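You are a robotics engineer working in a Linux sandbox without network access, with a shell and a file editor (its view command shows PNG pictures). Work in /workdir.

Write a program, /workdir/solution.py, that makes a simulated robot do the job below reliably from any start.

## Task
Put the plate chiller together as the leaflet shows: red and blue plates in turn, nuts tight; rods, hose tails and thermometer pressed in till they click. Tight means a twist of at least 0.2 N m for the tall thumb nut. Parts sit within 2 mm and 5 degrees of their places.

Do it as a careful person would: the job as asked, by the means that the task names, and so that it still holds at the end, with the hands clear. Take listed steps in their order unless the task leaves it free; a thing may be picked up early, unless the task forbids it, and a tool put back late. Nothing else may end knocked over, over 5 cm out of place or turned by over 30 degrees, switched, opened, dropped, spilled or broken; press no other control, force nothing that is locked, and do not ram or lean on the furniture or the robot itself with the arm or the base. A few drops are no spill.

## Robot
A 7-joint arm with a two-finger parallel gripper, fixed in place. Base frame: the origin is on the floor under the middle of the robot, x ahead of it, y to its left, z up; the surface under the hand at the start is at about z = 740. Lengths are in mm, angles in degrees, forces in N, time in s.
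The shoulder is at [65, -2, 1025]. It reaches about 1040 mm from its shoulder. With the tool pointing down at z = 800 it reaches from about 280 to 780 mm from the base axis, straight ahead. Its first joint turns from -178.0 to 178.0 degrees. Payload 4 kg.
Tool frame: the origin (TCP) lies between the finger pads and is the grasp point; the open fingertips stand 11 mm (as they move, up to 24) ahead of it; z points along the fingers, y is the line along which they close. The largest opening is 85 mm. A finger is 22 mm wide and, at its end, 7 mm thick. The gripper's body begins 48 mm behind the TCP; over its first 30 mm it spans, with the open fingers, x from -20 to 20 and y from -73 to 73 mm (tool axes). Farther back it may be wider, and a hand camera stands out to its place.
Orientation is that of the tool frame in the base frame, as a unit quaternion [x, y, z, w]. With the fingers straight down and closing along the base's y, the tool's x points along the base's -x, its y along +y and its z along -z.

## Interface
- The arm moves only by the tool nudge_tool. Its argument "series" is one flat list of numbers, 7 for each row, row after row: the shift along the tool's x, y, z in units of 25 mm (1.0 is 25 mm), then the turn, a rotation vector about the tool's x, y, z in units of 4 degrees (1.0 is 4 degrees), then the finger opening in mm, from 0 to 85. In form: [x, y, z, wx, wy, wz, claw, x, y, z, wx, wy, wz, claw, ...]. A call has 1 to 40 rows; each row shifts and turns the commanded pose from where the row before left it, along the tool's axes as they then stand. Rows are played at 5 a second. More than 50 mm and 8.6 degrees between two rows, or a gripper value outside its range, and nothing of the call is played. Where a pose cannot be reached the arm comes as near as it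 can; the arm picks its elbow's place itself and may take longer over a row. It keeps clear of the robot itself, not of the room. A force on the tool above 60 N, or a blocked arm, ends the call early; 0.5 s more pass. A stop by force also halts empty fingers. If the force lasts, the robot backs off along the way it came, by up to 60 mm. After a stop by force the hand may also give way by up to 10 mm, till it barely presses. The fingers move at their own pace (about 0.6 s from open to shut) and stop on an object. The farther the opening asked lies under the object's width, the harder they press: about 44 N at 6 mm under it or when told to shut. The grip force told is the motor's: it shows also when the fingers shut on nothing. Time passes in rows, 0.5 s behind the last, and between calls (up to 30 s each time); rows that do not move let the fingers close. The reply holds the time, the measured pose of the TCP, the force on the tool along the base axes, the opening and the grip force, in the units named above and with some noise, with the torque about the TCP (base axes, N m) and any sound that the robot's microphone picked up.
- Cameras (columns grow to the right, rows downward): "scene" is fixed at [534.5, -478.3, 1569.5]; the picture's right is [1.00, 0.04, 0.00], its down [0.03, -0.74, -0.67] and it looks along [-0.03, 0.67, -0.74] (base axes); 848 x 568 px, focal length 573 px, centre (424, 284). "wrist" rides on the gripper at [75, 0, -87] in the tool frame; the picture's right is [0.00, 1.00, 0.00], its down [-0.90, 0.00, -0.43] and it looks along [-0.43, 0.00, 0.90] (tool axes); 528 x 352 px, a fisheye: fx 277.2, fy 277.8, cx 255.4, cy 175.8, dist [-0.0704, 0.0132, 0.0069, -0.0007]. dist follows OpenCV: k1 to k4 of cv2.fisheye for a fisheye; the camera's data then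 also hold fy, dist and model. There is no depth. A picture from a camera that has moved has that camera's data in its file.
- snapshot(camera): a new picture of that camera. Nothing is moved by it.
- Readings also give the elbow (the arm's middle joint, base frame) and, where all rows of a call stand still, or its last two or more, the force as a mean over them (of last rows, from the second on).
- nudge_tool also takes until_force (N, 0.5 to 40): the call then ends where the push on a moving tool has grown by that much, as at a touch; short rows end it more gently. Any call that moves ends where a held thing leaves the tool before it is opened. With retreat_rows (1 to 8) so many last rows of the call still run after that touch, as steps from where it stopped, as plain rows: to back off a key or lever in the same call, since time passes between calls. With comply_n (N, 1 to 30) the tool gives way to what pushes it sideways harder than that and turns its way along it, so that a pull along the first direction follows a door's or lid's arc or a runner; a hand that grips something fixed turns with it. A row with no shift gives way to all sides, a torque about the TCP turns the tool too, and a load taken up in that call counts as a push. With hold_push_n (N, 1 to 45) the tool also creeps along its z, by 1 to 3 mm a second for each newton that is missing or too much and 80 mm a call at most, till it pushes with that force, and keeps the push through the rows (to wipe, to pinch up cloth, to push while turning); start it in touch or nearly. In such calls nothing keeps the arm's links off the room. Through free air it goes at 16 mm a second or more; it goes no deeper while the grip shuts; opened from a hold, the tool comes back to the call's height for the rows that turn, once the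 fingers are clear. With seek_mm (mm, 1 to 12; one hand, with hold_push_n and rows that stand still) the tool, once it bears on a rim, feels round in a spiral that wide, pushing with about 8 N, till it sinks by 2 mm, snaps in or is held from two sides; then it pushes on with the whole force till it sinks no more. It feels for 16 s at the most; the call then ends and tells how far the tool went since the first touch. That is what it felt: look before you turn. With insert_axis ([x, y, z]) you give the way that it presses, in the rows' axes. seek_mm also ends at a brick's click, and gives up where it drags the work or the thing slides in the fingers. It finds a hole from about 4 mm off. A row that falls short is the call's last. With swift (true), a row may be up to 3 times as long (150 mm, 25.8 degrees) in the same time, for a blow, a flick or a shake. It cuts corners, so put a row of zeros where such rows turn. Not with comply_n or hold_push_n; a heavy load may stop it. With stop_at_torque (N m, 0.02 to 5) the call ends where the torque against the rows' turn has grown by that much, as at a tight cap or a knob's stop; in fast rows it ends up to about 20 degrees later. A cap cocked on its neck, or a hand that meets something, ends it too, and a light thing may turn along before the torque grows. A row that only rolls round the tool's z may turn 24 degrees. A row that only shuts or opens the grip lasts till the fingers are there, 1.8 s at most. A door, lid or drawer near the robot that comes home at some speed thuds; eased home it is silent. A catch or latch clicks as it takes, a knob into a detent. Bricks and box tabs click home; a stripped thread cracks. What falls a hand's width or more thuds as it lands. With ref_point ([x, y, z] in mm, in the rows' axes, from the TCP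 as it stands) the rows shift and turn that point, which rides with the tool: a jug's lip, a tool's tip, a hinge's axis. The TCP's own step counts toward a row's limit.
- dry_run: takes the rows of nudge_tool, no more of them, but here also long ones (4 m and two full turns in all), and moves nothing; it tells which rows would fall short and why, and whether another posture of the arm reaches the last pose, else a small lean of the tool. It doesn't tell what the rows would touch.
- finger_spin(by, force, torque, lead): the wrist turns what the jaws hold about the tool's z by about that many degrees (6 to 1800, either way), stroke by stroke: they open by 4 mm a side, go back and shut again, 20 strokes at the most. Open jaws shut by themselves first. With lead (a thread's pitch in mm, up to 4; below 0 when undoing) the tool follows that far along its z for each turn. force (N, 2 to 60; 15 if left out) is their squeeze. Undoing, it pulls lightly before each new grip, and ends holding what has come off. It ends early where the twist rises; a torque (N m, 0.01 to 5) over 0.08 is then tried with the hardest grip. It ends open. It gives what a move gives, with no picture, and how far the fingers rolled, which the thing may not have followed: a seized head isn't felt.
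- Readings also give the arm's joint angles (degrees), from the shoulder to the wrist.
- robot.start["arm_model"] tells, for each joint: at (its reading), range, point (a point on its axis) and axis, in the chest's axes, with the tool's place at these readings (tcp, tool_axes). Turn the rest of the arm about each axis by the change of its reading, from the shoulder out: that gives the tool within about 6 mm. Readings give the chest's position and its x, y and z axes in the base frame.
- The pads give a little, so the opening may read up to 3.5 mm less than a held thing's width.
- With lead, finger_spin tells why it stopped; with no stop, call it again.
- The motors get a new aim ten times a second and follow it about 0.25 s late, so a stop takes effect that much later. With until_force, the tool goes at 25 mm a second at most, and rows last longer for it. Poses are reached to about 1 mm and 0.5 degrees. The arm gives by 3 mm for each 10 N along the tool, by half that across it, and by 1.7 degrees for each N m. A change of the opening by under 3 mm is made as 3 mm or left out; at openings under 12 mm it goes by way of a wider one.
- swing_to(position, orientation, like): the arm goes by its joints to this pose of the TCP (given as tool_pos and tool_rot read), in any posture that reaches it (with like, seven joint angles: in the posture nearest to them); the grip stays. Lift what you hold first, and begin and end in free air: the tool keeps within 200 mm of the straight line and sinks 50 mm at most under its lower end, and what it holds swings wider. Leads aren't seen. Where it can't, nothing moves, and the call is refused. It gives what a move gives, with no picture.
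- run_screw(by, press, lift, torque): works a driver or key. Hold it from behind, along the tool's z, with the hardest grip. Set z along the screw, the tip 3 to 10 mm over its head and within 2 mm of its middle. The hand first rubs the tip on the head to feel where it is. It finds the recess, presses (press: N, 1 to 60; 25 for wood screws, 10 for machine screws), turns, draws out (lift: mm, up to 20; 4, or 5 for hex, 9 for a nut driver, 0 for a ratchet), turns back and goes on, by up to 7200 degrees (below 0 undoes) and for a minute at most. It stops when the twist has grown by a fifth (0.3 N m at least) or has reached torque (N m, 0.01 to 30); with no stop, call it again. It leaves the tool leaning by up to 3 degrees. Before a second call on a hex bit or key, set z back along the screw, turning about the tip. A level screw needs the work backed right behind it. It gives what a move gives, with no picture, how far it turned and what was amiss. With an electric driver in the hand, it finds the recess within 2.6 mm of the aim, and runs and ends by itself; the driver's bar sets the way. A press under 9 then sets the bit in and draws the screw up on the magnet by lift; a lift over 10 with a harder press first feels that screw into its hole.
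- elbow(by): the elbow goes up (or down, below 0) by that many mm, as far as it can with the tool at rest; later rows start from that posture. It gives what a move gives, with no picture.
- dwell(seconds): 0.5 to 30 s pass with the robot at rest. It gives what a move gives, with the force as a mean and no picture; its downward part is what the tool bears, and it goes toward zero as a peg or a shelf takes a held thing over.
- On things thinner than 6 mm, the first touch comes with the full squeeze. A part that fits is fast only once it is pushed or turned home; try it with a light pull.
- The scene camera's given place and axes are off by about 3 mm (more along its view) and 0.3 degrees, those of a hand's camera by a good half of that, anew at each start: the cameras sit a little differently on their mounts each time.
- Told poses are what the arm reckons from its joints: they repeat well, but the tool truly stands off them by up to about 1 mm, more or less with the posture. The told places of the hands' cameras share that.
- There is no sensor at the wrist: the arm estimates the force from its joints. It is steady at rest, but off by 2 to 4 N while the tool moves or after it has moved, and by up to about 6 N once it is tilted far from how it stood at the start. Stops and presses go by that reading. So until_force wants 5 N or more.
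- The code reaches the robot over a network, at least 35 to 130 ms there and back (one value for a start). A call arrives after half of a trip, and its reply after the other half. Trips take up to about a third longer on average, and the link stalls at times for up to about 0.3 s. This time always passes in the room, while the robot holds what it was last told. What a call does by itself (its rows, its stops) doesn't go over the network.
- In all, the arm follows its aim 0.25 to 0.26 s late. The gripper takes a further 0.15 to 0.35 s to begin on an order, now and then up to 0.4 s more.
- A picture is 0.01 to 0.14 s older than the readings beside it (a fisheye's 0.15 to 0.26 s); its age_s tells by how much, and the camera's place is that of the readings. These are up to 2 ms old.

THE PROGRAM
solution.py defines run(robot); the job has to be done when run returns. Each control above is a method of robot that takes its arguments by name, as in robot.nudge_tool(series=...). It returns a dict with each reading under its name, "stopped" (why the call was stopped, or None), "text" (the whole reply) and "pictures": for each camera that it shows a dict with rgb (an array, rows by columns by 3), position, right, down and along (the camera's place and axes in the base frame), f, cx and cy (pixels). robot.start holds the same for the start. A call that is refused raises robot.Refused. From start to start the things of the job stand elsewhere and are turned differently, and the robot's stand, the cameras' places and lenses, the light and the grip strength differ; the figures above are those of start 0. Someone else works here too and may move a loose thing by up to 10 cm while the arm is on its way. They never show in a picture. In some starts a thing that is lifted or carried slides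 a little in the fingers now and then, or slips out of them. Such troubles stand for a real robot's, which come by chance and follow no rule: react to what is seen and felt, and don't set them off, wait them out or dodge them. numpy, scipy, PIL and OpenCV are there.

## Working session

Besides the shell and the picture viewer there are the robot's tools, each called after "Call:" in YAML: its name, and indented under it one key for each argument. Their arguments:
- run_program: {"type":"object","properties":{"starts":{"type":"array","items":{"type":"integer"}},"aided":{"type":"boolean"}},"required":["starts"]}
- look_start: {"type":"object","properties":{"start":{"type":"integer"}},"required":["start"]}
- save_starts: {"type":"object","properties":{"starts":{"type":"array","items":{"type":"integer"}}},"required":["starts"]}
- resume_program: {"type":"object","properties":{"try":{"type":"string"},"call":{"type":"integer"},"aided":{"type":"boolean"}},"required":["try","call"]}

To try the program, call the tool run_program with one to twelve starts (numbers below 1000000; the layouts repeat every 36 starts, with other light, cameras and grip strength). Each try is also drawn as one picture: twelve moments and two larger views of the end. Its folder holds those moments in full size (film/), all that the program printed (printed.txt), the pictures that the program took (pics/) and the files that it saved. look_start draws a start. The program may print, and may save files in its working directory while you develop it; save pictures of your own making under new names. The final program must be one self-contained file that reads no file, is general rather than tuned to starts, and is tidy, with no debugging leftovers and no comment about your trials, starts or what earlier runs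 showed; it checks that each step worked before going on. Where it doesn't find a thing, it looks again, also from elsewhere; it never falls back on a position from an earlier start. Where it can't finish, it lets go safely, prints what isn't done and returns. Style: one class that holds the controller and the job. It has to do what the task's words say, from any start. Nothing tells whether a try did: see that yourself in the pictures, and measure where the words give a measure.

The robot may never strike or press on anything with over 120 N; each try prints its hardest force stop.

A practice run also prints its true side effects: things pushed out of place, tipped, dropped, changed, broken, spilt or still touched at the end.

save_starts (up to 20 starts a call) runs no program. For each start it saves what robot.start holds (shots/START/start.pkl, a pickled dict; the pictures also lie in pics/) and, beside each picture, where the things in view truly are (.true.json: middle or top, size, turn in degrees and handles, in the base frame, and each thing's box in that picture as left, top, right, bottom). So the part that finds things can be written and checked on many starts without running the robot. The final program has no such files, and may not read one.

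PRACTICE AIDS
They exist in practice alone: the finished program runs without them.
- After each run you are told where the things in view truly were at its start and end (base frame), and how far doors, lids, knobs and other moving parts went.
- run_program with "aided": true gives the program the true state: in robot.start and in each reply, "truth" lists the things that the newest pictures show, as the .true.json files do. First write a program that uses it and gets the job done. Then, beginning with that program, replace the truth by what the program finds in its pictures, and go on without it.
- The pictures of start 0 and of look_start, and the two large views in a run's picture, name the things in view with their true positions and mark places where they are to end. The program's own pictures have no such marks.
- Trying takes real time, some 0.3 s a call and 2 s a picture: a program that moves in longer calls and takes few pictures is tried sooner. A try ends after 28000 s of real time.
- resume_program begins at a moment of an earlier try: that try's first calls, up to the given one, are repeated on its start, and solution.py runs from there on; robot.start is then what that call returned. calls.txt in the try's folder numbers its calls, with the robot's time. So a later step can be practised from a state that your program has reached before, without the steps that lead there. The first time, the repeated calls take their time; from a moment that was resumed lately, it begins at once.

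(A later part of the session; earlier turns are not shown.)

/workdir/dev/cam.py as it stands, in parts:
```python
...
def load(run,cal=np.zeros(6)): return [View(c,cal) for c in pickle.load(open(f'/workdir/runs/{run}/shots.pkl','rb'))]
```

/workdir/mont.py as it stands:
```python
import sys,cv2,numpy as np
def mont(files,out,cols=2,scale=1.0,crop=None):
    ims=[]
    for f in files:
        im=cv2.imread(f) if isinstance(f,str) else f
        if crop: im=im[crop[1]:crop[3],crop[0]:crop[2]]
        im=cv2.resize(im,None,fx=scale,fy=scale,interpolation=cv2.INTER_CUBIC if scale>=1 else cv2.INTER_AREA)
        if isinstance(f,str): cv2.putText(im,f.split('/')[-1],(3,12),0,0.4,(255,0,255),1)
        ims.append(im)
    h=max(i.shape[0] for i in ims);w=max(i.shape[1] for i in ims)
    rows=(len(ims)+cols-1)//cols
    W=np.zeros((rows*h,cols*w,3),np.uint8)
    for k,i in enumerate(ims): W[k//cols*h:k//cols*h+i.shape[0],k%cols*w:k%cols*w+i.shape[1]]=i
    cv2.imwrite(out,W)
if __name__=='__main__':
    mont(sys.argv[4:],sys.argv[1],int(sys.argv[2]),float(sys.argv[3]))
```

```bash
cd /workdir; cat > dev/core.py <<'E'
import cv2
import numpy as np
from scipy.spatial.transform import Rotation

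TABLE = 740.0
UP = np.array([0.0, 0.0, 1.0])
WRIST_TO_TCP = 309.5
CAMERA_AT = np.array([75.05, 0.2, -88.35])
CAMERA_PITCH = 25.5


def turn(vector):
    """Rotation matrix of a rotation vector in degrees."""
    return cv2.Rodrigues(np.radians(np.asarray(vector, float)))[0]


def turn_vector(matrix):
    """Rotation vector, in degrees, of a rotation matrix."""
    return np.degrees(Rotation.from_matrix(matrix).as_rotvec())


def yawed(angle):
    return turn([0, 0, angle])


def heading(vector):
    return np.degrees(np.arctan2(vector[1], vector[0]))


def wrap(angle, period=360.0):
    return (angle + period / 2) % period - period / 2


def facing(yaw, tilt=0.0, roll=0.0):
    """Tool axes: fingers down, camera side towards yaw, fingers leaning that way by tilt."""
    return yawed(yaw) @ np.diag([1.0, -1.0, -1.0]) @ turn([0, tilt, 0]) @ turn([roll, 0, 0])


def fingertip(opening):
    """How far the fingertips stand ahead of the TCP."""
    return np.sqrt(57.15 ** 2 - (opening / 2 - 5.5) ** 2) - 32.85


class Core:
    def __init__(self, robot):
        self.robot = robot
        model = robot.start['arm_model']
        chest = np.array(robot.start['chest position'])
        self.joint_zero = np.array(model['at'])
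        self.joint_range = np.array(model['range'])
        self.joint_point = np.array(model['point']) + chest
        self.joint_axis = np.array([a / np.linalg.norm(a) for a in model['axis']])
        self.model_tcp = np.array(model['tcp']) + chest
        self.model_axes = Rotation.from_matrix(np.array(model['tool_axes']).T).as_matrix()
        self.column = self.joint_point[0] * [1, 1, 0]
        self.mount = np.zeros(6)
        self.read(robot.start)
        self.aim, self.aim_axes, self.claw = self.pos, self.axes, 85.0

    def forward(self, joints):
        rot, shift = np.eye(3), np.zeros(3)
        axes, points = [], []
        for axis, point, angle in zip(self.joint_axis, self.joint_point, joints - self.joint_zero):
            axes.append(rot @ axis)
            points.append(rot @ point + shift)
            step = turn(axis * angle)
            shift = shift + rot @ (point - step @ point)
            rot = rot @ step
        return rot @ self.model_tcp + shift, rot @ self.model_axes, np.array(axes), np.array(points)

    def posture(self, pos, axes):
        """Joint angles that reach the pose with the elbow up, or None."""
        azimuth = heading(pos - WRIST_TO_TCP * axes[:, 2] - self.column)
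        joints = np.array([azimuth * self.joint_axis[0, 2], 40, 0, 80, 0, 60, wrap(heading(axes[:, 0]) - azimuth)])
        for _ in range(30):
            at, rot, hinges, points = self.forward(joints)
            error = np.r_[pos - at, 300 * cv2.Rodrigues(axes @ rot.T)[0].ravel()]
            if np.linalg.norm(error) < 0.2:
                joints = wrap(joints)
                margin = np.minimum(joints - self.joint_range[:, 0], self.joint_range[:, 1] - joints)
                return joints if (margin > [5, 5, 5, 12, 5, 3, 8]).all() else None
            jacobian = np.r_[np.cross(hinges, at - points).T, 300 * hinges.T]
            jacobian[:, 2] = 0
            step = np.degrees(jacobian.T @ np.linalg.solve(jacobian @ jacobian.T + 100 * np.eye(6), error))
            joints = joints + step / max(1, np.abs(step).max() / 20)
        return None

    def read(self, reply):
        self.reply = reply
        self.pos = np.array(reply['tool_pos'], float)
        self.axes = Rotation.from_quat(reply['tool_rot']).as_matrix()
        self.joints = np.array(reply['joint angles'], float)
        self.opening = reply['opening']
        return reply

    def move(self, pos=None, axes=None, claw=None, step=40.0, rest=0, **options):
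        pos = self.aim if pos is None else np.asarray(pos, float)
        axes = self.aim_axes if axes is None else axes
        self.claw = self.claw if claw is None else float(claw)
        shift, twist = pos - self.aim, turn_vector(self.aim_axes.T @ axes)
        count = int(max(1, np.ceil(np.linalg.norm(shift) / step), np.ceil(np.linalg.norm(twist) / 8)))
        rows = [[*(self.aim_axes @ turn(twist * i / count)).T @ shift / count / 25, *twist / count / 4, self.claw]
                for i in range(count)] + [[0, 0, 0, 0, 0, 0, self.claw]] * rest
        self.read(self.robot.nudge_tool(series=[float(v) for row in rows for v in row], **options))
        if self.reply['stopped']:
            self.aim, self.aim_axes = self.pos, self.axes
        else:
            self.aim, self.aim_axes = pos, axes

    def swing(self, pos, axes):
        joints = self.posture(pos, axes)
        self.read(self.robot.swing_to(position=[float(v) for v in pos], like=[float(v) for v in joints],
                                      orientation=[float(v) for v in Rotation.from_matrix(axes).as_quat()]))
        self.aim, self.aim_axes = pos, axes

    def picture(self):
        self.read(self.robot.dwell(seconds=0.5))
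        view = dict(self.robot.snapshot(camera='wrist')['pictures']['wrist'])
        view.update(tool_pos=self.pos, tool_axes=self.axes, opening=self.opening)
        return view

    def sector(self):
        view = self.robot.start['pictures']['scene']
        x, y = np.meshgrid(np.arange(-800, 900, 8.0), np.arange(-800, 800, 8.0))
        points = np.stack([x, y, np.full_like(x, TABLE)], -1)
        d = (points - view['position']) @ np.array([view['right'], view['down'], view['along']]).T
        d[..., 2] = np.maximum(d[..., 2], 1e-3)
        rgb = cv2.remap(view['rgb'], np.float32(view['cx'] + view['f'] * d[..., 0] / d[..., 2]),
                        np.float32(view['cy'] + view['f'] * d[..., 1] / d[..., 2]), cv2.INTER_LINEAR).astype(float)
        green = (rgb[..., 1] > 1.12 * rgb[..., 0]) & (rgb[..., 1] > 1.03 * rgb[..., 2]) & (rgb[..., 1] > 30)
        green = cv2.erode(green.astype(np.uint8), np.ones((3, 3))) > 0
        away = points - self.column
        reach = np.hypot(away[..., 0], away[..., 1])
        return np.percentile(heading(away[green & (reach > 250) & (reach < 800)].T), [1, 99])
E
cat > solution.py <<'E'
import sys,pickle,time; sys.path.insert(0,'/workdir/dev')
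from core import *
def run(robot):
    j=Core(robot);V=[];t0=time.time()
    lo,hi=j.sector()
    def look(cam,R,tag):
        p=np.array(cam,float)-R@CAMERA_AT
        if j.posture(p,R) is None: print('unreachable',tag,cam);return
        try: j.swing(p,R)
        except robot.Refused as e: print('refused',e);return
        v=j.picture();v['tag']=tag;V.append(v);print(tag,j.reply['clock'],np.round(j.pos-p,1),j.joints,round(time.time()-t0),j.reply['stopped'])
    A=np.linspace(lo+10,hi-10,5);Bz=np.linspace(hi-15,lo+15,3)
    if abs(heading(j.pos-j.column)-lo)>abs(heading(j.pos-j.column)-hi): A=A[::-1];Bz=Bz[::-1]
    for a in A: look(j.column+yawed(a)@[590,0,1180],facing(a,25),'outer')
    for a in Bz: look(j.column+yawed(a)@[420,0,1150],facing(a,0),'inner')
    pickle.dump((V,robot.start),open('shots.pkl','wb'))
    print(time.strftime('%X',time.localtime(t0)),time.strftime('%X'))
E
```

```text
(no output)
```

Call:
run_program:
  starts: [11,35,20,10]
  aided: true

```text
start 11: the program ran to its end; ended at 33 s after 24 calls; force stops 0; side effects: none; picture: runs/011_start11/film.png
truly, at the start (base frame, mm): chiller base middle [550.0, -81.0, 782.0], turned -93.0 degrees; red gasket plate middle [408.0, 233.0, 756.0], turned -92.0 degrees; red gasket plate middle [494.0, 230.0, 756.0], turned -92.0 degrees; red gasket plate middle [580.0, 226.0, 756.0], turned -92.0 degrees; red gasket plate middle [666.0, 223.0, 756.0], turned -92.0 degrees; blue gasket plate middle [379.0, -442.0, 756.0], turned -90.0 degrees; blue gasket plate middle [465.0, -442.0, 756.0], turned -90.0 degrees; blue gasket plate middle [551.0, -441.0, 756.0], turned -90.0 degrees; blue gasket plate middle [637.0, -441.0, 756.0], turned -90.0 degrees; black pressure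 plate middle [393.0, -6.0, 754.0], turned -91.0 degrees; brass guide rod middle [418.0, -162.0, 791.0], turned -90.0 degrees; brass guide rod middle [418.0, -294.0, 791.0], turned -90.0 degrees; tall thumb nut middle [300.0, -62.0, 753.0], turned 57.0 degrees; tall thumb nut middle [673.0, 67.0, 753.0], turned -97.0 degrees; tall thumb nut middle [616.0, -269.0, 753.0], turned 113.0 degrees; tall thumb nut middle [664.0, -78.0, 753.0], turned -45.0 degrees
truly, at the end (base frame, mm): chiller base middle [550.0, -81.0, 782.0], turned -93.0 degrees; red gasket plate middle [408.0, 233.0, 756.0], turned -92.0 degrees; red gasket plate middle [494.0, 230.0, 756.0], turned -92.0 degrees; red gasket plate middle [580.0, 226.0, 756.0], turned -92.0 degrees; red gasket plate middle [666.0, 223.0, 756.0], turned -92.0 degrees; blue gasket plate middle [379.0, -442.0, 756.0], turned -90.0 degrees; blue gasket plate middle [465.0, -442.0, 756.0], turned -90.0 degrees; blue gasket plate middle [551.0, -441.0, 756.0], turned -90.0 degrees; blue gasket plate middle [637.0, -441.0, 756.0], turned -90.0 degrees; black pressure plate middle [393.0, -6.0, 754.0], turned -91.0 degrees; brass guide rod middle [418.0, -162.0, 791.0], turned -90.0 degrees; brass guide rod middle [418.0, -294.0, 791.0], turned -90.0 degrees; tall thumb nut middle [300.0, -62.0, 753.0], turned 57.0 degrees; tall thumb nut middle [673.0, 67.0, 753.0], turned -97.0 degrees; tall thumb nut middle [616.0, -269.0, 753.0], turned 113.0 degrees; tall thumb nut middle [664.0, -78.0, 753.0], turned -45.0 degrees
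outer 8.8 [0.4 0.  0.2] [49.8 17.1  1.3 87.3 -0.7 50.5  0.7] 11 None
outer 11.9 [-0.1  0.  -0. ] [22.4 17.1  0.8 87.2 -0.4 50.7  0.6] 16 None
outer 15.1 [-0.1 -0.1 -0.3] [-5.5 17.2  0.2 87.2 -0.5 50.6  0.8] 21 None
outer 18.2 [ 0.2  0.  -0.2] [-31.4  17.1   1.5  87.3  -0.5  50.5   0.4] 26 None
outer 21.3 [ 0.3  0.  -0. ] [-60.9  17.3  -1.3  87.1   0.3  50.8   0.1] 31 None
inner 24.6 [ 0.  -0.1  0. ] [-56.6   5.4  -2.2  97.9   0.4  76.7  -0.3] 36 None
inner 28.6 [0.4 0.3 0.2] [-10.1   5.6  -5.3  97.7   0.7  76.7  -0.7] 42 None
inner 32.6 [-0.1 -0.1  0. ] [39.   5.5 -5.3 97.8  0.4 76.7 -0.6] 47 None
22:54:04 22:54:51

start 35: the program ran to its end; ended at 32 s after 24 calls; force stops 0; side effects: none; picture: runs/011_start35/film.png
truly, at the start (base frame, mm): chiller base middle [509.0, 283.0, 782.0], turned -45.0 degrees; red gasket plate middle [192.0, 407.0, 756.0], turned -25.0 degrees; red gasket plate middle [228.0, 485.0, 756.0], turned -25.0 degrees; red gasket plate middle [264.0, 563.0, 756.0], turned -25.0 degrees; red gasket plate middle [301.0, 641.0, 756.0], turned -25.0 degrees; blue gasket plate middle [616.0, -135.0, 756.0], turned -42.0 degrees; blue gasket plate middle [673.0, -71.0, 756.0], turned -42.0 degrees; blue gasket plate middle [730.0, -6.0, 756.0], turned -42.0 degrees; blue gasket plate middle [787.0, 58.0, 756.0], turned -42.0 degrees; black pressure plate middle [336.0, 238.0, 754.0], turned 131.0 degrees; brass guide rod middle [451.0, 95.0, 791.0], turned -44.0 degrees; brass guide rod middle [545.0, 3.0, 791.0], turned -44.0 degrees; tall thumb nut middle [464.0, 447.0, 753.0], turned 139.0 degrees; tall thumb nut middle [283.0, 154.0, 753.0], turned -42.0 degrees; tall thumb nut middle [720.0, 182.0, 753.0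], turned 85.0 degrees; tall thumb nut middle [523.0, 128.0, 753.0], turned -136.0 degrees
truly, at the end (base frame, mm): chiller base middle [509.0, 283.0, 782.0], turned -45.0 degrees; red gasket plate middle [192.0, 407.0, 756.0], turned -25.0 degrees; red gasket plate middle [228.0, 485.0, 756.0], turned -25.0 degrees; red gasket plate middle [264.0, 563.0, 756.0], turned -25.0 degrees; red gasket plate middle [301.0, 641.0, 756.0], turned -25.0 degrees; blue gasket plate middle [616.0, -135.0, 756.0], turned -42.0 degrees; blue gasket plate middle [673.0, -71.0, 756.0], turned -42.0 degrees; blue gasket plate middle [730.0, -6.0, 756.0], turned -42.0 degrees; blue gasket plate middle [787.0, 58.0, 756.0], turned -42.0 degrees; black pressure plate middle [336.0, 238.0, 754.0], turned 131.0 degrees; brass guide rod middle [451.0, 95.0, 791.0], turned -44.0 degrees; brass guide rod middle [545.0, 3.0, 791.0], turned -44.0 degrees; tall thumb nut middle [464.0, 447.0, 753.0], turned 139.0 degrees; tall thumb nut middle [283.0, 154.0, 753.0], turned -42.0 degrees; tall thumb nut middle [720.0, 182.0, 753.0], turned 85.0 degrees; tall thumb nut middle [523.0, 128.0, 753.0], turned -136.0 degrees
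outer 8.0 [-0.  -0.6 -0.1] [-11.2  17.1  -2.1  87.5   0.5  50.2  -0.3] 11 None
outer 11.2 [-0.1  0.  -0.1] [15.7 17.1 -0.3 87.5 -0.1 50.3  0.2] 16 None
outer 14.4 [ 0.1 -0.2 -0.2] [42.2 17.2  1.  87.1 -0.7 50.9  0.7] 21 None
outer 17.5 [ 0.  0. -0.] [66.7 17.2 -0.3 87.   0.  50.9  0.1] 25 None
outer 20.8 [-0.2  0.2 -0. ] [91.7 17.2 -1.  87.2  0.2 50.6  0. ] 31 None
inner 24.0 [-0.1  0.2  0. ] [86.   5.5 -1.6 97.7  0.1 76.9 -0.1] 36 None
inner 28.1 [-0.3 -0.3 -0.2] [44.9  5.2  4.1 98.2 -0.6 76.6  1. ] 42 None
inner 32.0 [ 0.   0.2 -0.5] [-0.8  5.3  4.3 98.1 -0.5 76.8  0.8] 48 None
22:54:06 22:54:53

start 20: the program ran to its end; ended at 34 s after 24 calls; force stops 0; side effects: none; picture: runs/011_start20/film.png
truly, at the start (base frame, mm): chiller base middle [510.0, -160.0, 782.0], turned -90.0 degrees; red gasket plate middle [382.0, 151.0, 756.0], turned -66.0 degrees; red gasket plate middle [461.0, 186.0, 756.0], turned -66.0 degrees; red gasket plate middle [540.0, 220.0, 756.0], turned -66.0 degrees; red gasket plate middle [619.0, 254.0, 756.0], turned -66.0 degrees; blue gasket plate middle [340.0, -518.0, 756.0], turned -95.0 degrees; blue gasket plate middle [426.0, -526.0, 756.0], turned -95.0 degrees; blue gasket plate middle [511.0, -534.0, 756.0], turned -95.0 degrees; blue gasket plate middle [597.0, -541.0, 756.0], turned -95.0 degrees; black pressure plate middle [335.0, -119.0, 754.0], turned -180.0 degrees; brass guide rod middle [368.0, -212.0, 791.0], turned -90.0 degrees; brass guide rod middle [368.0, -344.0, 791.0], turned -90.0 degrees; tall thumb nut middle [369.0, 12.0, 753.0], turned -142.0 degrees; tall thumb nut middle [577.0, 22.0, 753.0], turned 143.0 degrees; tall thumb nut middle [576.0, -302.0, 753.0], turned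 -99.0 degrees; tall thumb nut middle [459.0, -298.0, 753.0], turned -30.0 degrees
truly, at the end (base frame, mm): chiller base middle [510.0, -160.0, 782.0], turned -90.0 degrees; red gasket plate middle [382.0, 151.0, 756.0], turned -66.0 degrees; red gasket plate middle [461.0, 186.0, 756.0], turned -66.0 degrees; red gasket plate middle [540.0, 220.0, 756.0], turned -66.0 degrees; red gasket plate middle [619.0, 254.0, 756.0], turned -66.0 degrees; blue gasket plate middle [340.0, -518.0, 756.0], turned -95.0 degrees; blue gasket plate middle [426.0, -526.0, 756.0], turned -95.0 degrees; blue gasket plate middle [511.0, -534.0, 756.0], turned -95.0 degrees; blue gasket plate middle [597.0, -541.0, 756.0], turned -95.0 degrees; black pressure plate middle [335.0, -119.0, 754.0], turned -180.0 degrees; brass guide rod middle [368.0, -212.0, 791.0], turned -90.0 degrees; brass guide rod middle [368.0, -344.0, 791.0], turned -90.0 degrees; tall thumb nut middle [369.0, 12.0, 753.0], turned -142.0 degrees; tall thumb nut middle [577.0, 22.0, 753.0], turned 143.0 degrees; tall thumb nut middle [576.0, -302.0, 753.0], turned -99.0 degrees; tall thumb nut middle [459.0, -298.0, 753.0], turned -30.0 degrees
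outer 9.4 [ 0.1 -0.3 -0.3] [40.9 17.2 -1.2 87.3  0.6 50.5 -0.2] 12 None
outer 12.6 [-0.5 -0.1 -0.2] [16.5 17.1 -0.1 87.4 -0.3 50.5  0.2] 16 None
outer 15.8 [-0.1  0.1  0.1] [-8.6 17.1  0.  87.4 -0.4 50.5  0.4] 22 None
outer 19.1 [-0.2  0.4  0.2] [-33.   17.2   0.6  87.1  -0.2  50.9   0.1] 26 None
outer 22.3 [-0.4  0.1 -0. ] [-57.2  17.2   2.1  87.1  -1.4  51.    1.3] 31 None
inner 25.5 [0.2 0.1 0. ] [-52.6   5.4   1.   98.    0.   76.8   0.1] 36 None
inner 29.5 [ 0.   0.4 -0.2] [-9.6  5.2 -1.5 98.2  0.3 76.5 -0.4] 41 None
inner 33.4 [-0.4 -0.1  0. ] [30.6  5.5 -6.9 97.8  0.8 76.7 -1.1] 46 None
22:54:03 22:54:50

start 10: the program ran to its end; ended at 28 s after 22 calls; force stops 0; side effects: none; picture: runs/011_start10/film.png
truly, at the start (base frame, mm): chiller base middle [393.0, 526.0, 782.0], turned 154.0 degrees; red gasket plate middle [82.0, 568.0, 756.0], turned -51.0 degrees; red gasket plate middle [149.0, 623.0, 756.0], turned -51.0 degrees; red gasket plate middle [216.0, 677.0, 756.0], turned -51.0 degrees; red gasket plate middle [282.0, 731.0, 756.0], turned -51.0 degrees; blue gasket plate middle [580.0, 82.0, 756.0], turned -49.0 degrees; blue gasket plate middle [644.0, 139.0, 756.0], turned -49.0 degrees; blue gasket plate middle [709.0, 195.0, 756.0], turned -49.0 degrees; blue gasket plate middle [773.0, 252.0, 756.0], turned -49.0 degrees; black pressure plate middle [286.0, 407.0, 754.0], turned -45.0 degrees; brass guide rod middle [449.0, 337.0, 791.0], turned -40.0 degrees; brass guide rod middle [549.0, 252.0, 791.0], turned -40.0 degrees; tall thumb nut middle [519.0, 430.0, 753.0], turned 130.0 degrees; tall thumb nut middle [479.0, 780.0, 753.0], turned -122.0 degrees; tall thumb nut middle [669.0, 332.0, 753.0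], turned 127.0 degrees; tall thumb nut middle [596.0, 431.0, 753.0], turned -46.0 degrees
truly, at the end (base frame, mm): chiller base middle [393.0, 526.0, 782.0], turned 154.0 degrees; red gasket plate middle [82.0, 568.0, 756.0], turned -51.0 degrees; red gasket plate middle [149.0, 623.0, 756.0], turned -51.0 degrees; red gasket plate middle [216.0, 677.0, 756.0], turned -51.0 degrees; red gasket plate middle [282.0, 731.0, 756.0], turned -51.0 degrees; blue gasket plate middle [580.0, 82.0, 756.0], turned -49.0 degrees; blue gasket plate middle [644.0, 139.0, 756.0], turned -49.0 degrees; blue gasket plate middle [709.0, 195.0, 756.0], turned -49.0 degrees; blue gasket plate middle [773.0, 252.0, 756.0], turned -49.0 degrees; black pressure plate middle [286.0, 407.0, 754.0], turned -45.0 degrees; brass guide rod middle [449.0, 337.0, 791.0], turned -40.0 degrees; brass guide rod middle [549.0, 252.0, 791.0], turned -40.0 degrees; tall thumb nut middle [519.0, 430.0, 753.0], turned 130.0 degrees; tall thumb nut middle [479.0, 780.0, 753.0], turned -122.0 degrees; tall thumb nut middle [669.0, 332.0, 753.0], turned 127.0 degrees; tall thumb nut middle [596.0, 431.0, 753.0], turned -46.0 degrees
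refused it found no way there; nothing moved
outer 7.6 [-0.2  0.1  0.2] [69.5 17.2  0.4 87.  -0.2 50.9  0.5] 10 None
outer 10.6 [-0.4 -0.3  0.2] [45.3 17.1  0.4 87.3 -0.5 50.7  0.7] 14 None
outer 13.6 [-0.  -0.3 -0.1] [20.5 17.2 -0.5 87.2 -0.1 50.6  0.3] 19 None
outer 16.6 [-0.1 -0.   0.2] [-2.9 17.2  0.1 87.  -0.1 50.9  0.4] 23 None
inner 19.8 [0.2 0.1 0. ] [ 0.   5.4 -2.4 97.9  0.5 76.7 -0.4] 28 None
inner 23.6 [-0.1 -0.1 -0.1] [39.7  5.5 -5.9 97.9  0.5 76.7 -0.6] 33 None
inner 27.6 [-0.2  0.2 -0.1] [85.5  5.6 -2.8 97.8  0.1 76.9  0.2] 39 None
22:54:04 22:54:43
```

```bash
cd /workdir; ls -la --time-style=full-iso runs | tail -5
```

```text
drwxr-xr-x  4 agent agent 4096 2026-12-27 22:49:55.219972626 +0000 010_start0
drwxr-xr-x  4 agent agent 4096 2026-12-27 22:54:51.863959304 +0000 011_start10
drwxr-xr-x  4 agent agent 4096 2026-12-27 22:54:59.235958973 +0000 011_start11
drwxr-xr-x  4 agent agent 4096 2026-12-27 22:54:57.407959055 +0000 011_start20
drwxr-xr-x  4 agent agent 4096 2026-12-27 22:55:01.023958893 +0000 011_start35
```

```bash
cd /workdir; python - <<'E'
import pickle,sys,cv2
from mont import mont
ims=[]
for s in (11,10):
    V,st=pickle.load(open(f'runs/011_start{s}/shots.pkl','rb'))
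    ims+=[v['rgb'][...,::-1].copy() for v in V]
    print(V[0].keys())
mont(ims[:8]+ims[8:12],'v/a.png',3,1)
E
```

```text
dict_keys(['position', 'right', 'down', 'along', 'f', 'cx', 'cy', 'fy', 'dist', 'model', 'age_s', 'rgb', 'tool_pos', 'tool_axes', 'opening', 'tag'])
dict_keys(['position', 'right', 'down', 'along', 'f', 'cx', 'cy', 'fy', 'dist', 'model', 'age_s', 'rgb', 'tool_pos', 'tool_axes', 'opening', 'tag'])
```

View /workdir/v/a.png

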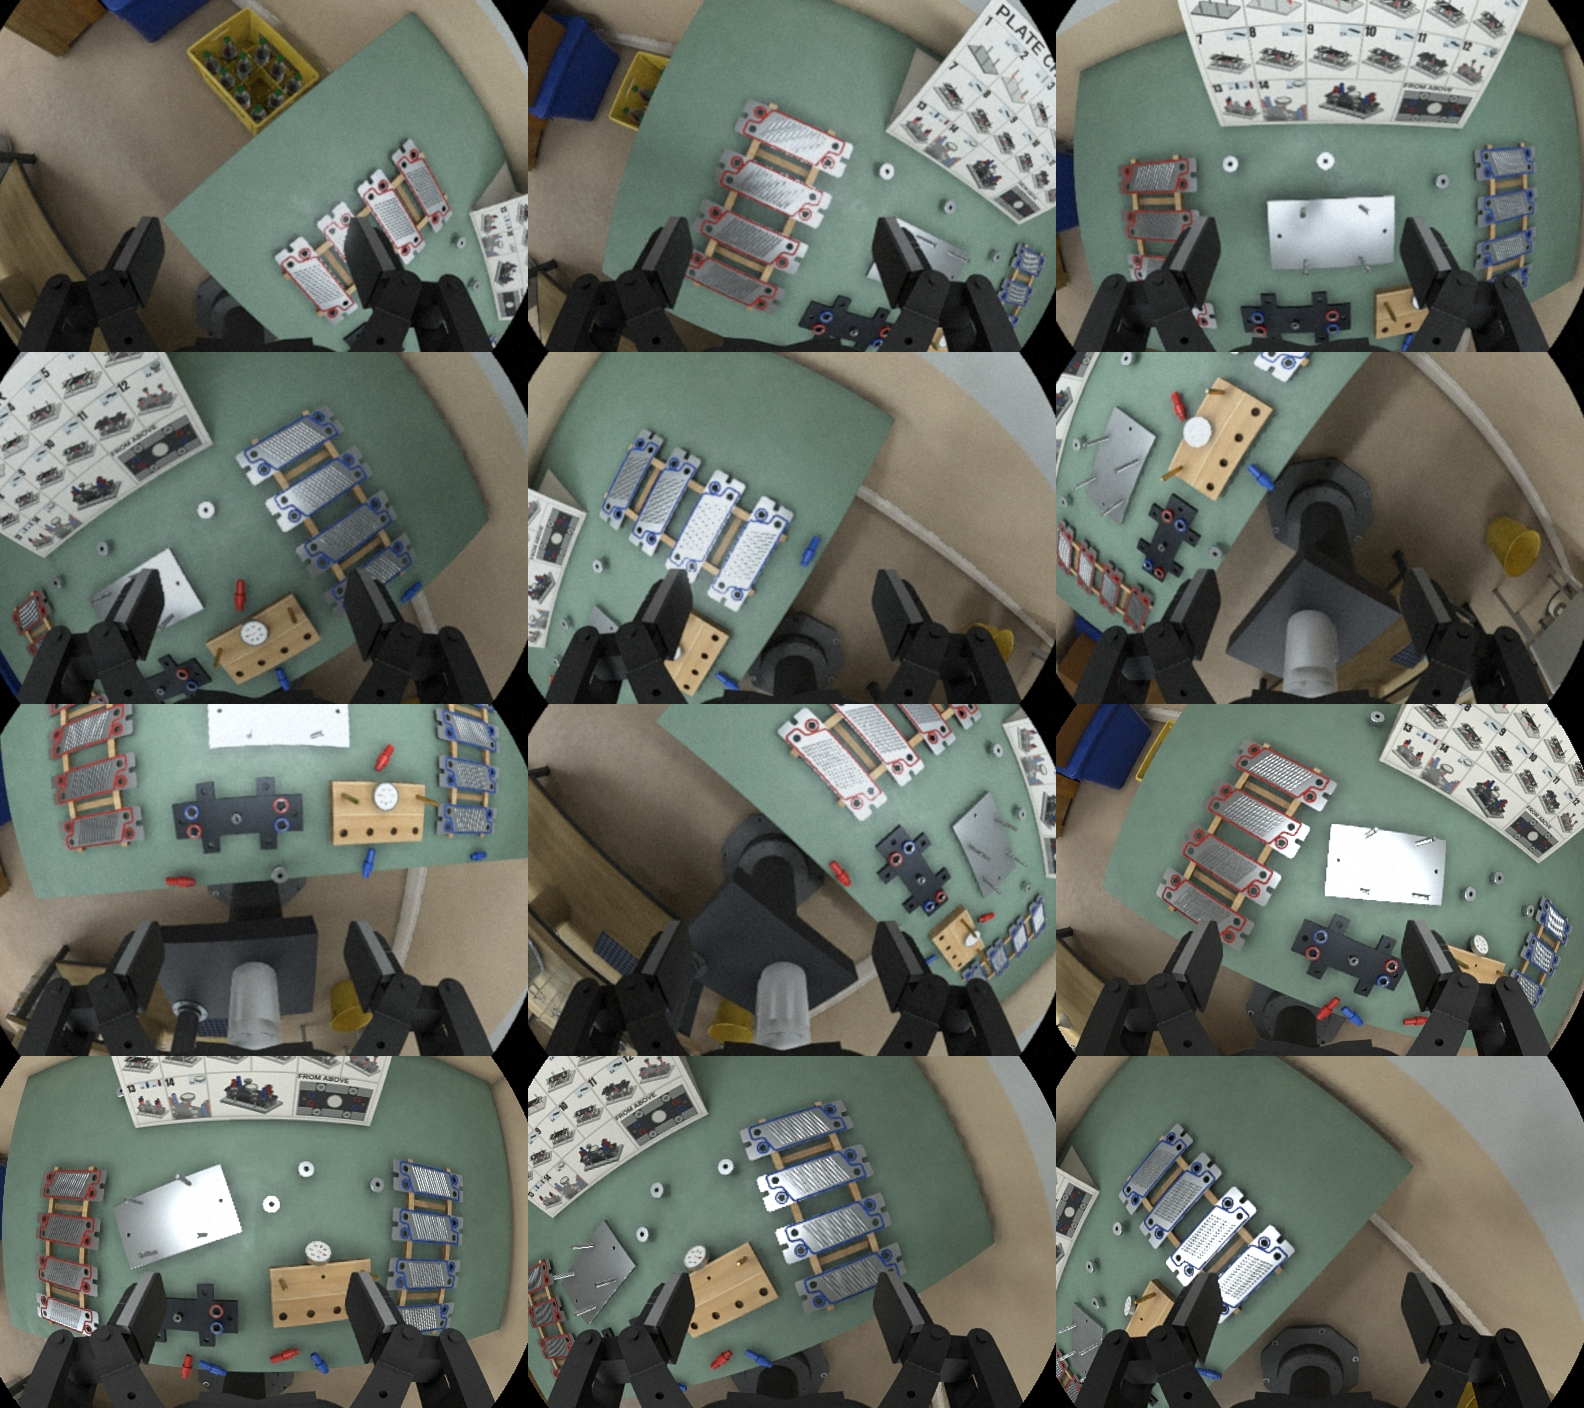

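View /workdir/runs/011_start10/film.png

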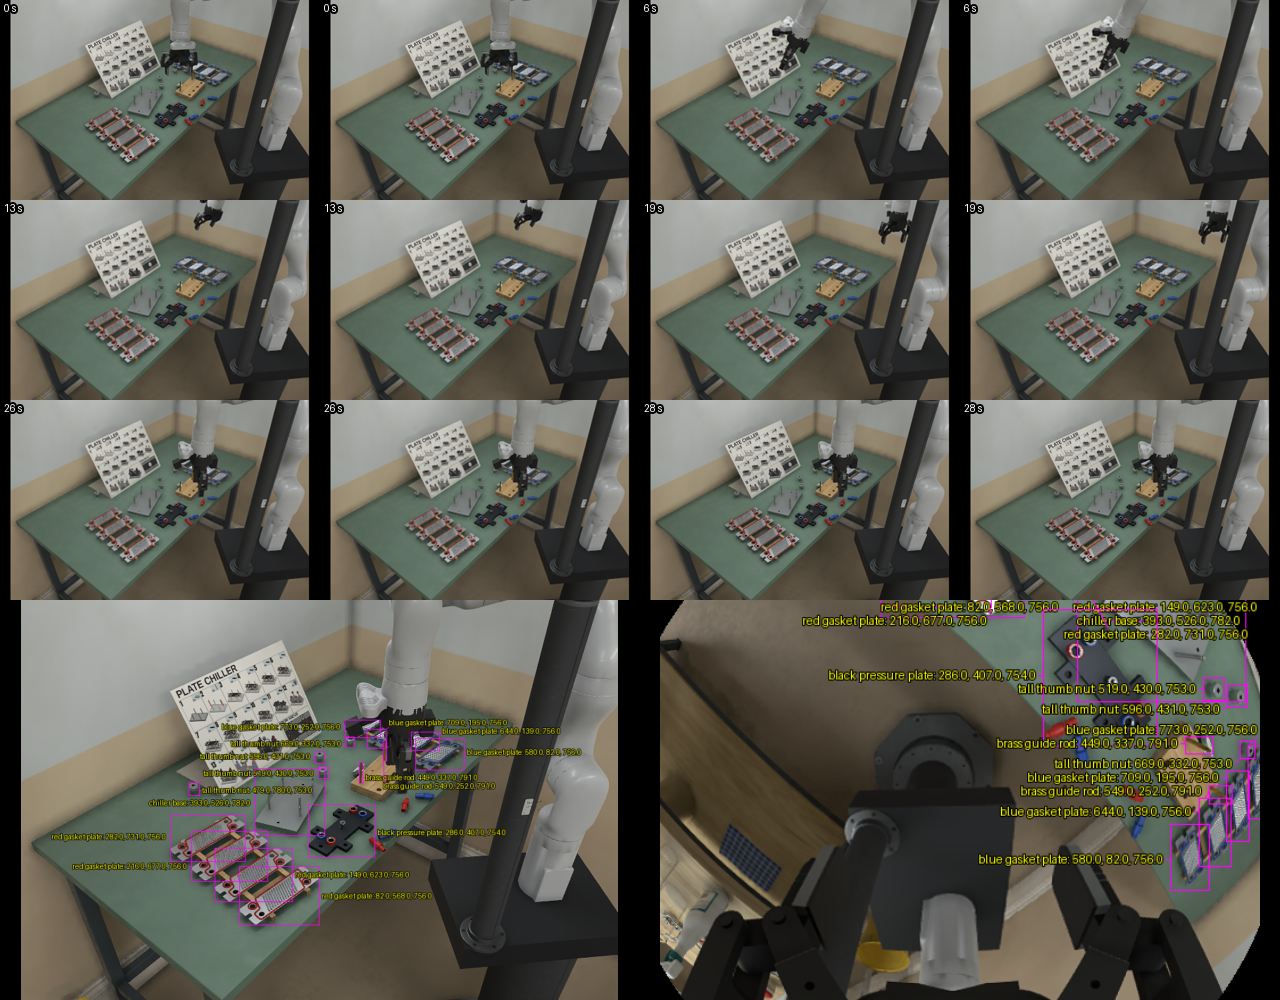

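```bash
cd /workdir; cat > solution.py <<'E'
import sys,pickle,time; sys.path.insert(0,'/workdir/dev')
from core import *
def run(robot):
    j=Core(robot);V=[];L=open('log.txt','w')
    T0=robot.start['truth']
    def pic(tag):
        j.read(robot.dwell(seconds=0.5));o=robot.snapshot(camera='wrist')
        v=dict(o['pictures']['wrist'],tool_pos=j.pos,tool_axes=j.axes,opening=j.opening,tag=tag,truth=o.get('truth'));V.append(v);return v
    def go(p,R):
        p=np.array(p,float)
        try: j.swing(p,R)
        except robot.Refused: j.move(p,R,step=50)
    def look(cam,R,tag):
        p=np.array(cam,float)-R@CAMERA_AT
        if j.posture(p,R) is None: print('unreachable',tag,cam,file=L);return
        go(p,R);pic(tag)
    lo,hi=j.sector()
    A=np.linspace(lo+18,hi-18,4);Bz=np.linspace(hi-28,lo+28,3)
    if abs(heading(j.pos-j.column)-lo)>abs(heading(j.pos-j.column)-hi): A=A[::-1];Bz=Bz[::-1]
    for a in A: look(j.column+yawed(a)@[630,0,1180],facing(a,28),'outer')
    for a in Bz: look(j.column+yawed(a)@[400,0,1150],facing(a,18),'inner')
    def az(p): return heading(np.array(p)-j.column)
    base=[t for t in T0 if 'base' in t['name']][0];pp=[t for t in T0 if 'pressure' in t['name']][0]
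    c=np.array(pp['centre']);c=c+(c-j.column)/np.linalg.norm((c-j.column)[:2])*[1,1,0]*max(0,280-np.linalg.norm((c-j.column)[:2]))
    for d,z in ((-90,870),(0,930),(90,870)):
        R=facing(az(c)+d);p=[c[0],c[1],z]
        if d==-90: go(p,R)
        else: j.move(p,R)
        pic('cal')
    def near(name,p,v):
        C=[t for t in (v['truth'] or []) if t['name']==name]
        return min(C,key=lambda t:np.linalg.norm(np.array(t['centre'])-p)) if C else None
    def ev(tag):
        if j.reply['stopped'] and 'left' in j.reply['stopped'] or 'heard' in j.reply['text']: print('EVENT',tag,j.reply['clock'],j.pos,j.opening,j.reply['stopped'],[l for l in j.reply['text'].split('\n') if 'heard' in l],file=L);return True
    b=np.array(base['centre']);by=az(b)+wrap(base['yaw']-az(b),180)
    side=yawed(by)@[0,100,0];side*=-np.sign(side@(b-j.column))
    j.move([j.aim[0],j.aim[1],900])
    n={}
    for t in T0:
        c=np.array(t['centre']);r=np.linalg.norm((c-j.column)[:2]);k=t['name']
        if 'base' in k or not 250<r<690: continue
        n[k]=n.get(k,0)+1
        if n[k]>3: continue
        yaw=az(c)+wrap(t['yaw']-az(c),180)
        if 'nut' in k: yaw=az(c)+np.sign(by-az(b))*80;z,w=754+fingertip(26),42
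        elif 'rod' in k: z,w=825,30
        elif 'press' in k: z,w=742+fingertip(56),72
        else: z,w=750+fingertip(56),68
        R=facing(yaw);H=880 if 'rod' not in k else 900
        go([c[0],c[1],H],R);j.move(claw=w,rest=1);v=pic('pre '+k);t2=near(k,c,v)
        if t2 is None: print('unseen',k,file=L);continue
        if np.linalg.norm(np.array(t2['centre'])-c)>3: print('MOVED',k,c,t2['centre'],j.reply['clock'],file=L);continue
        j.move([c[0],c[1],z+15],step=30);j.move([c[0],c[1],z],step=8,until_force=8);j.move(claw=0,rest=1);g=(j.opening,j.reply['gripper_force']);p0=j.pos
        j.move([c[0],c[1],H],step=25)
        lost=ev('lift '+k)
        if not lost:
            go(b*[1,1,0]+side+[0,0,H],facing(by));lost=ev('swing '+k)
        v=pic('held '+k);t3=near(k,j.pos,v)
        print(k,j.reply['clock'],g,j.opening,'off',np.round(j.axes.T@(np.array(t3['centre'])-j.pos)-R.T@(c-p0),1) if t3 else None,t3 and (t3['centre'],round(wrap(t3['yaw']-heading(j.axes[:,0])-t['yaw']+yaw)),t3['tilt']),file=L)
        if not lost:
            go([c[0],c[1],H],R);lost=ev('back '+k)
        if not lost:
            j.move([c[0],c[1],z+(12 if 'rod' not in k else 25)],step=30);lost=ev('down '+k)
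        if lost:
            j.move(claw=60,rest=2);v=pic('lost '+k);print([(t['centre'],t['yaw'],t['tilt']) for t in v['truth'] if t['name']==k],file=L);continue
        j.move([c[0],c[1],z-1],step=5,until_force=6);print('   put',np.round(j.pos[2]-p0[2],1),file=L);j.move(claw=w,rest=1);j.move([c[0],c[1],H],step=30)
    L.close();pickle.dump((V,robot.start),open('shots.pkl','wb'))
E
```

```text
(no output)
```

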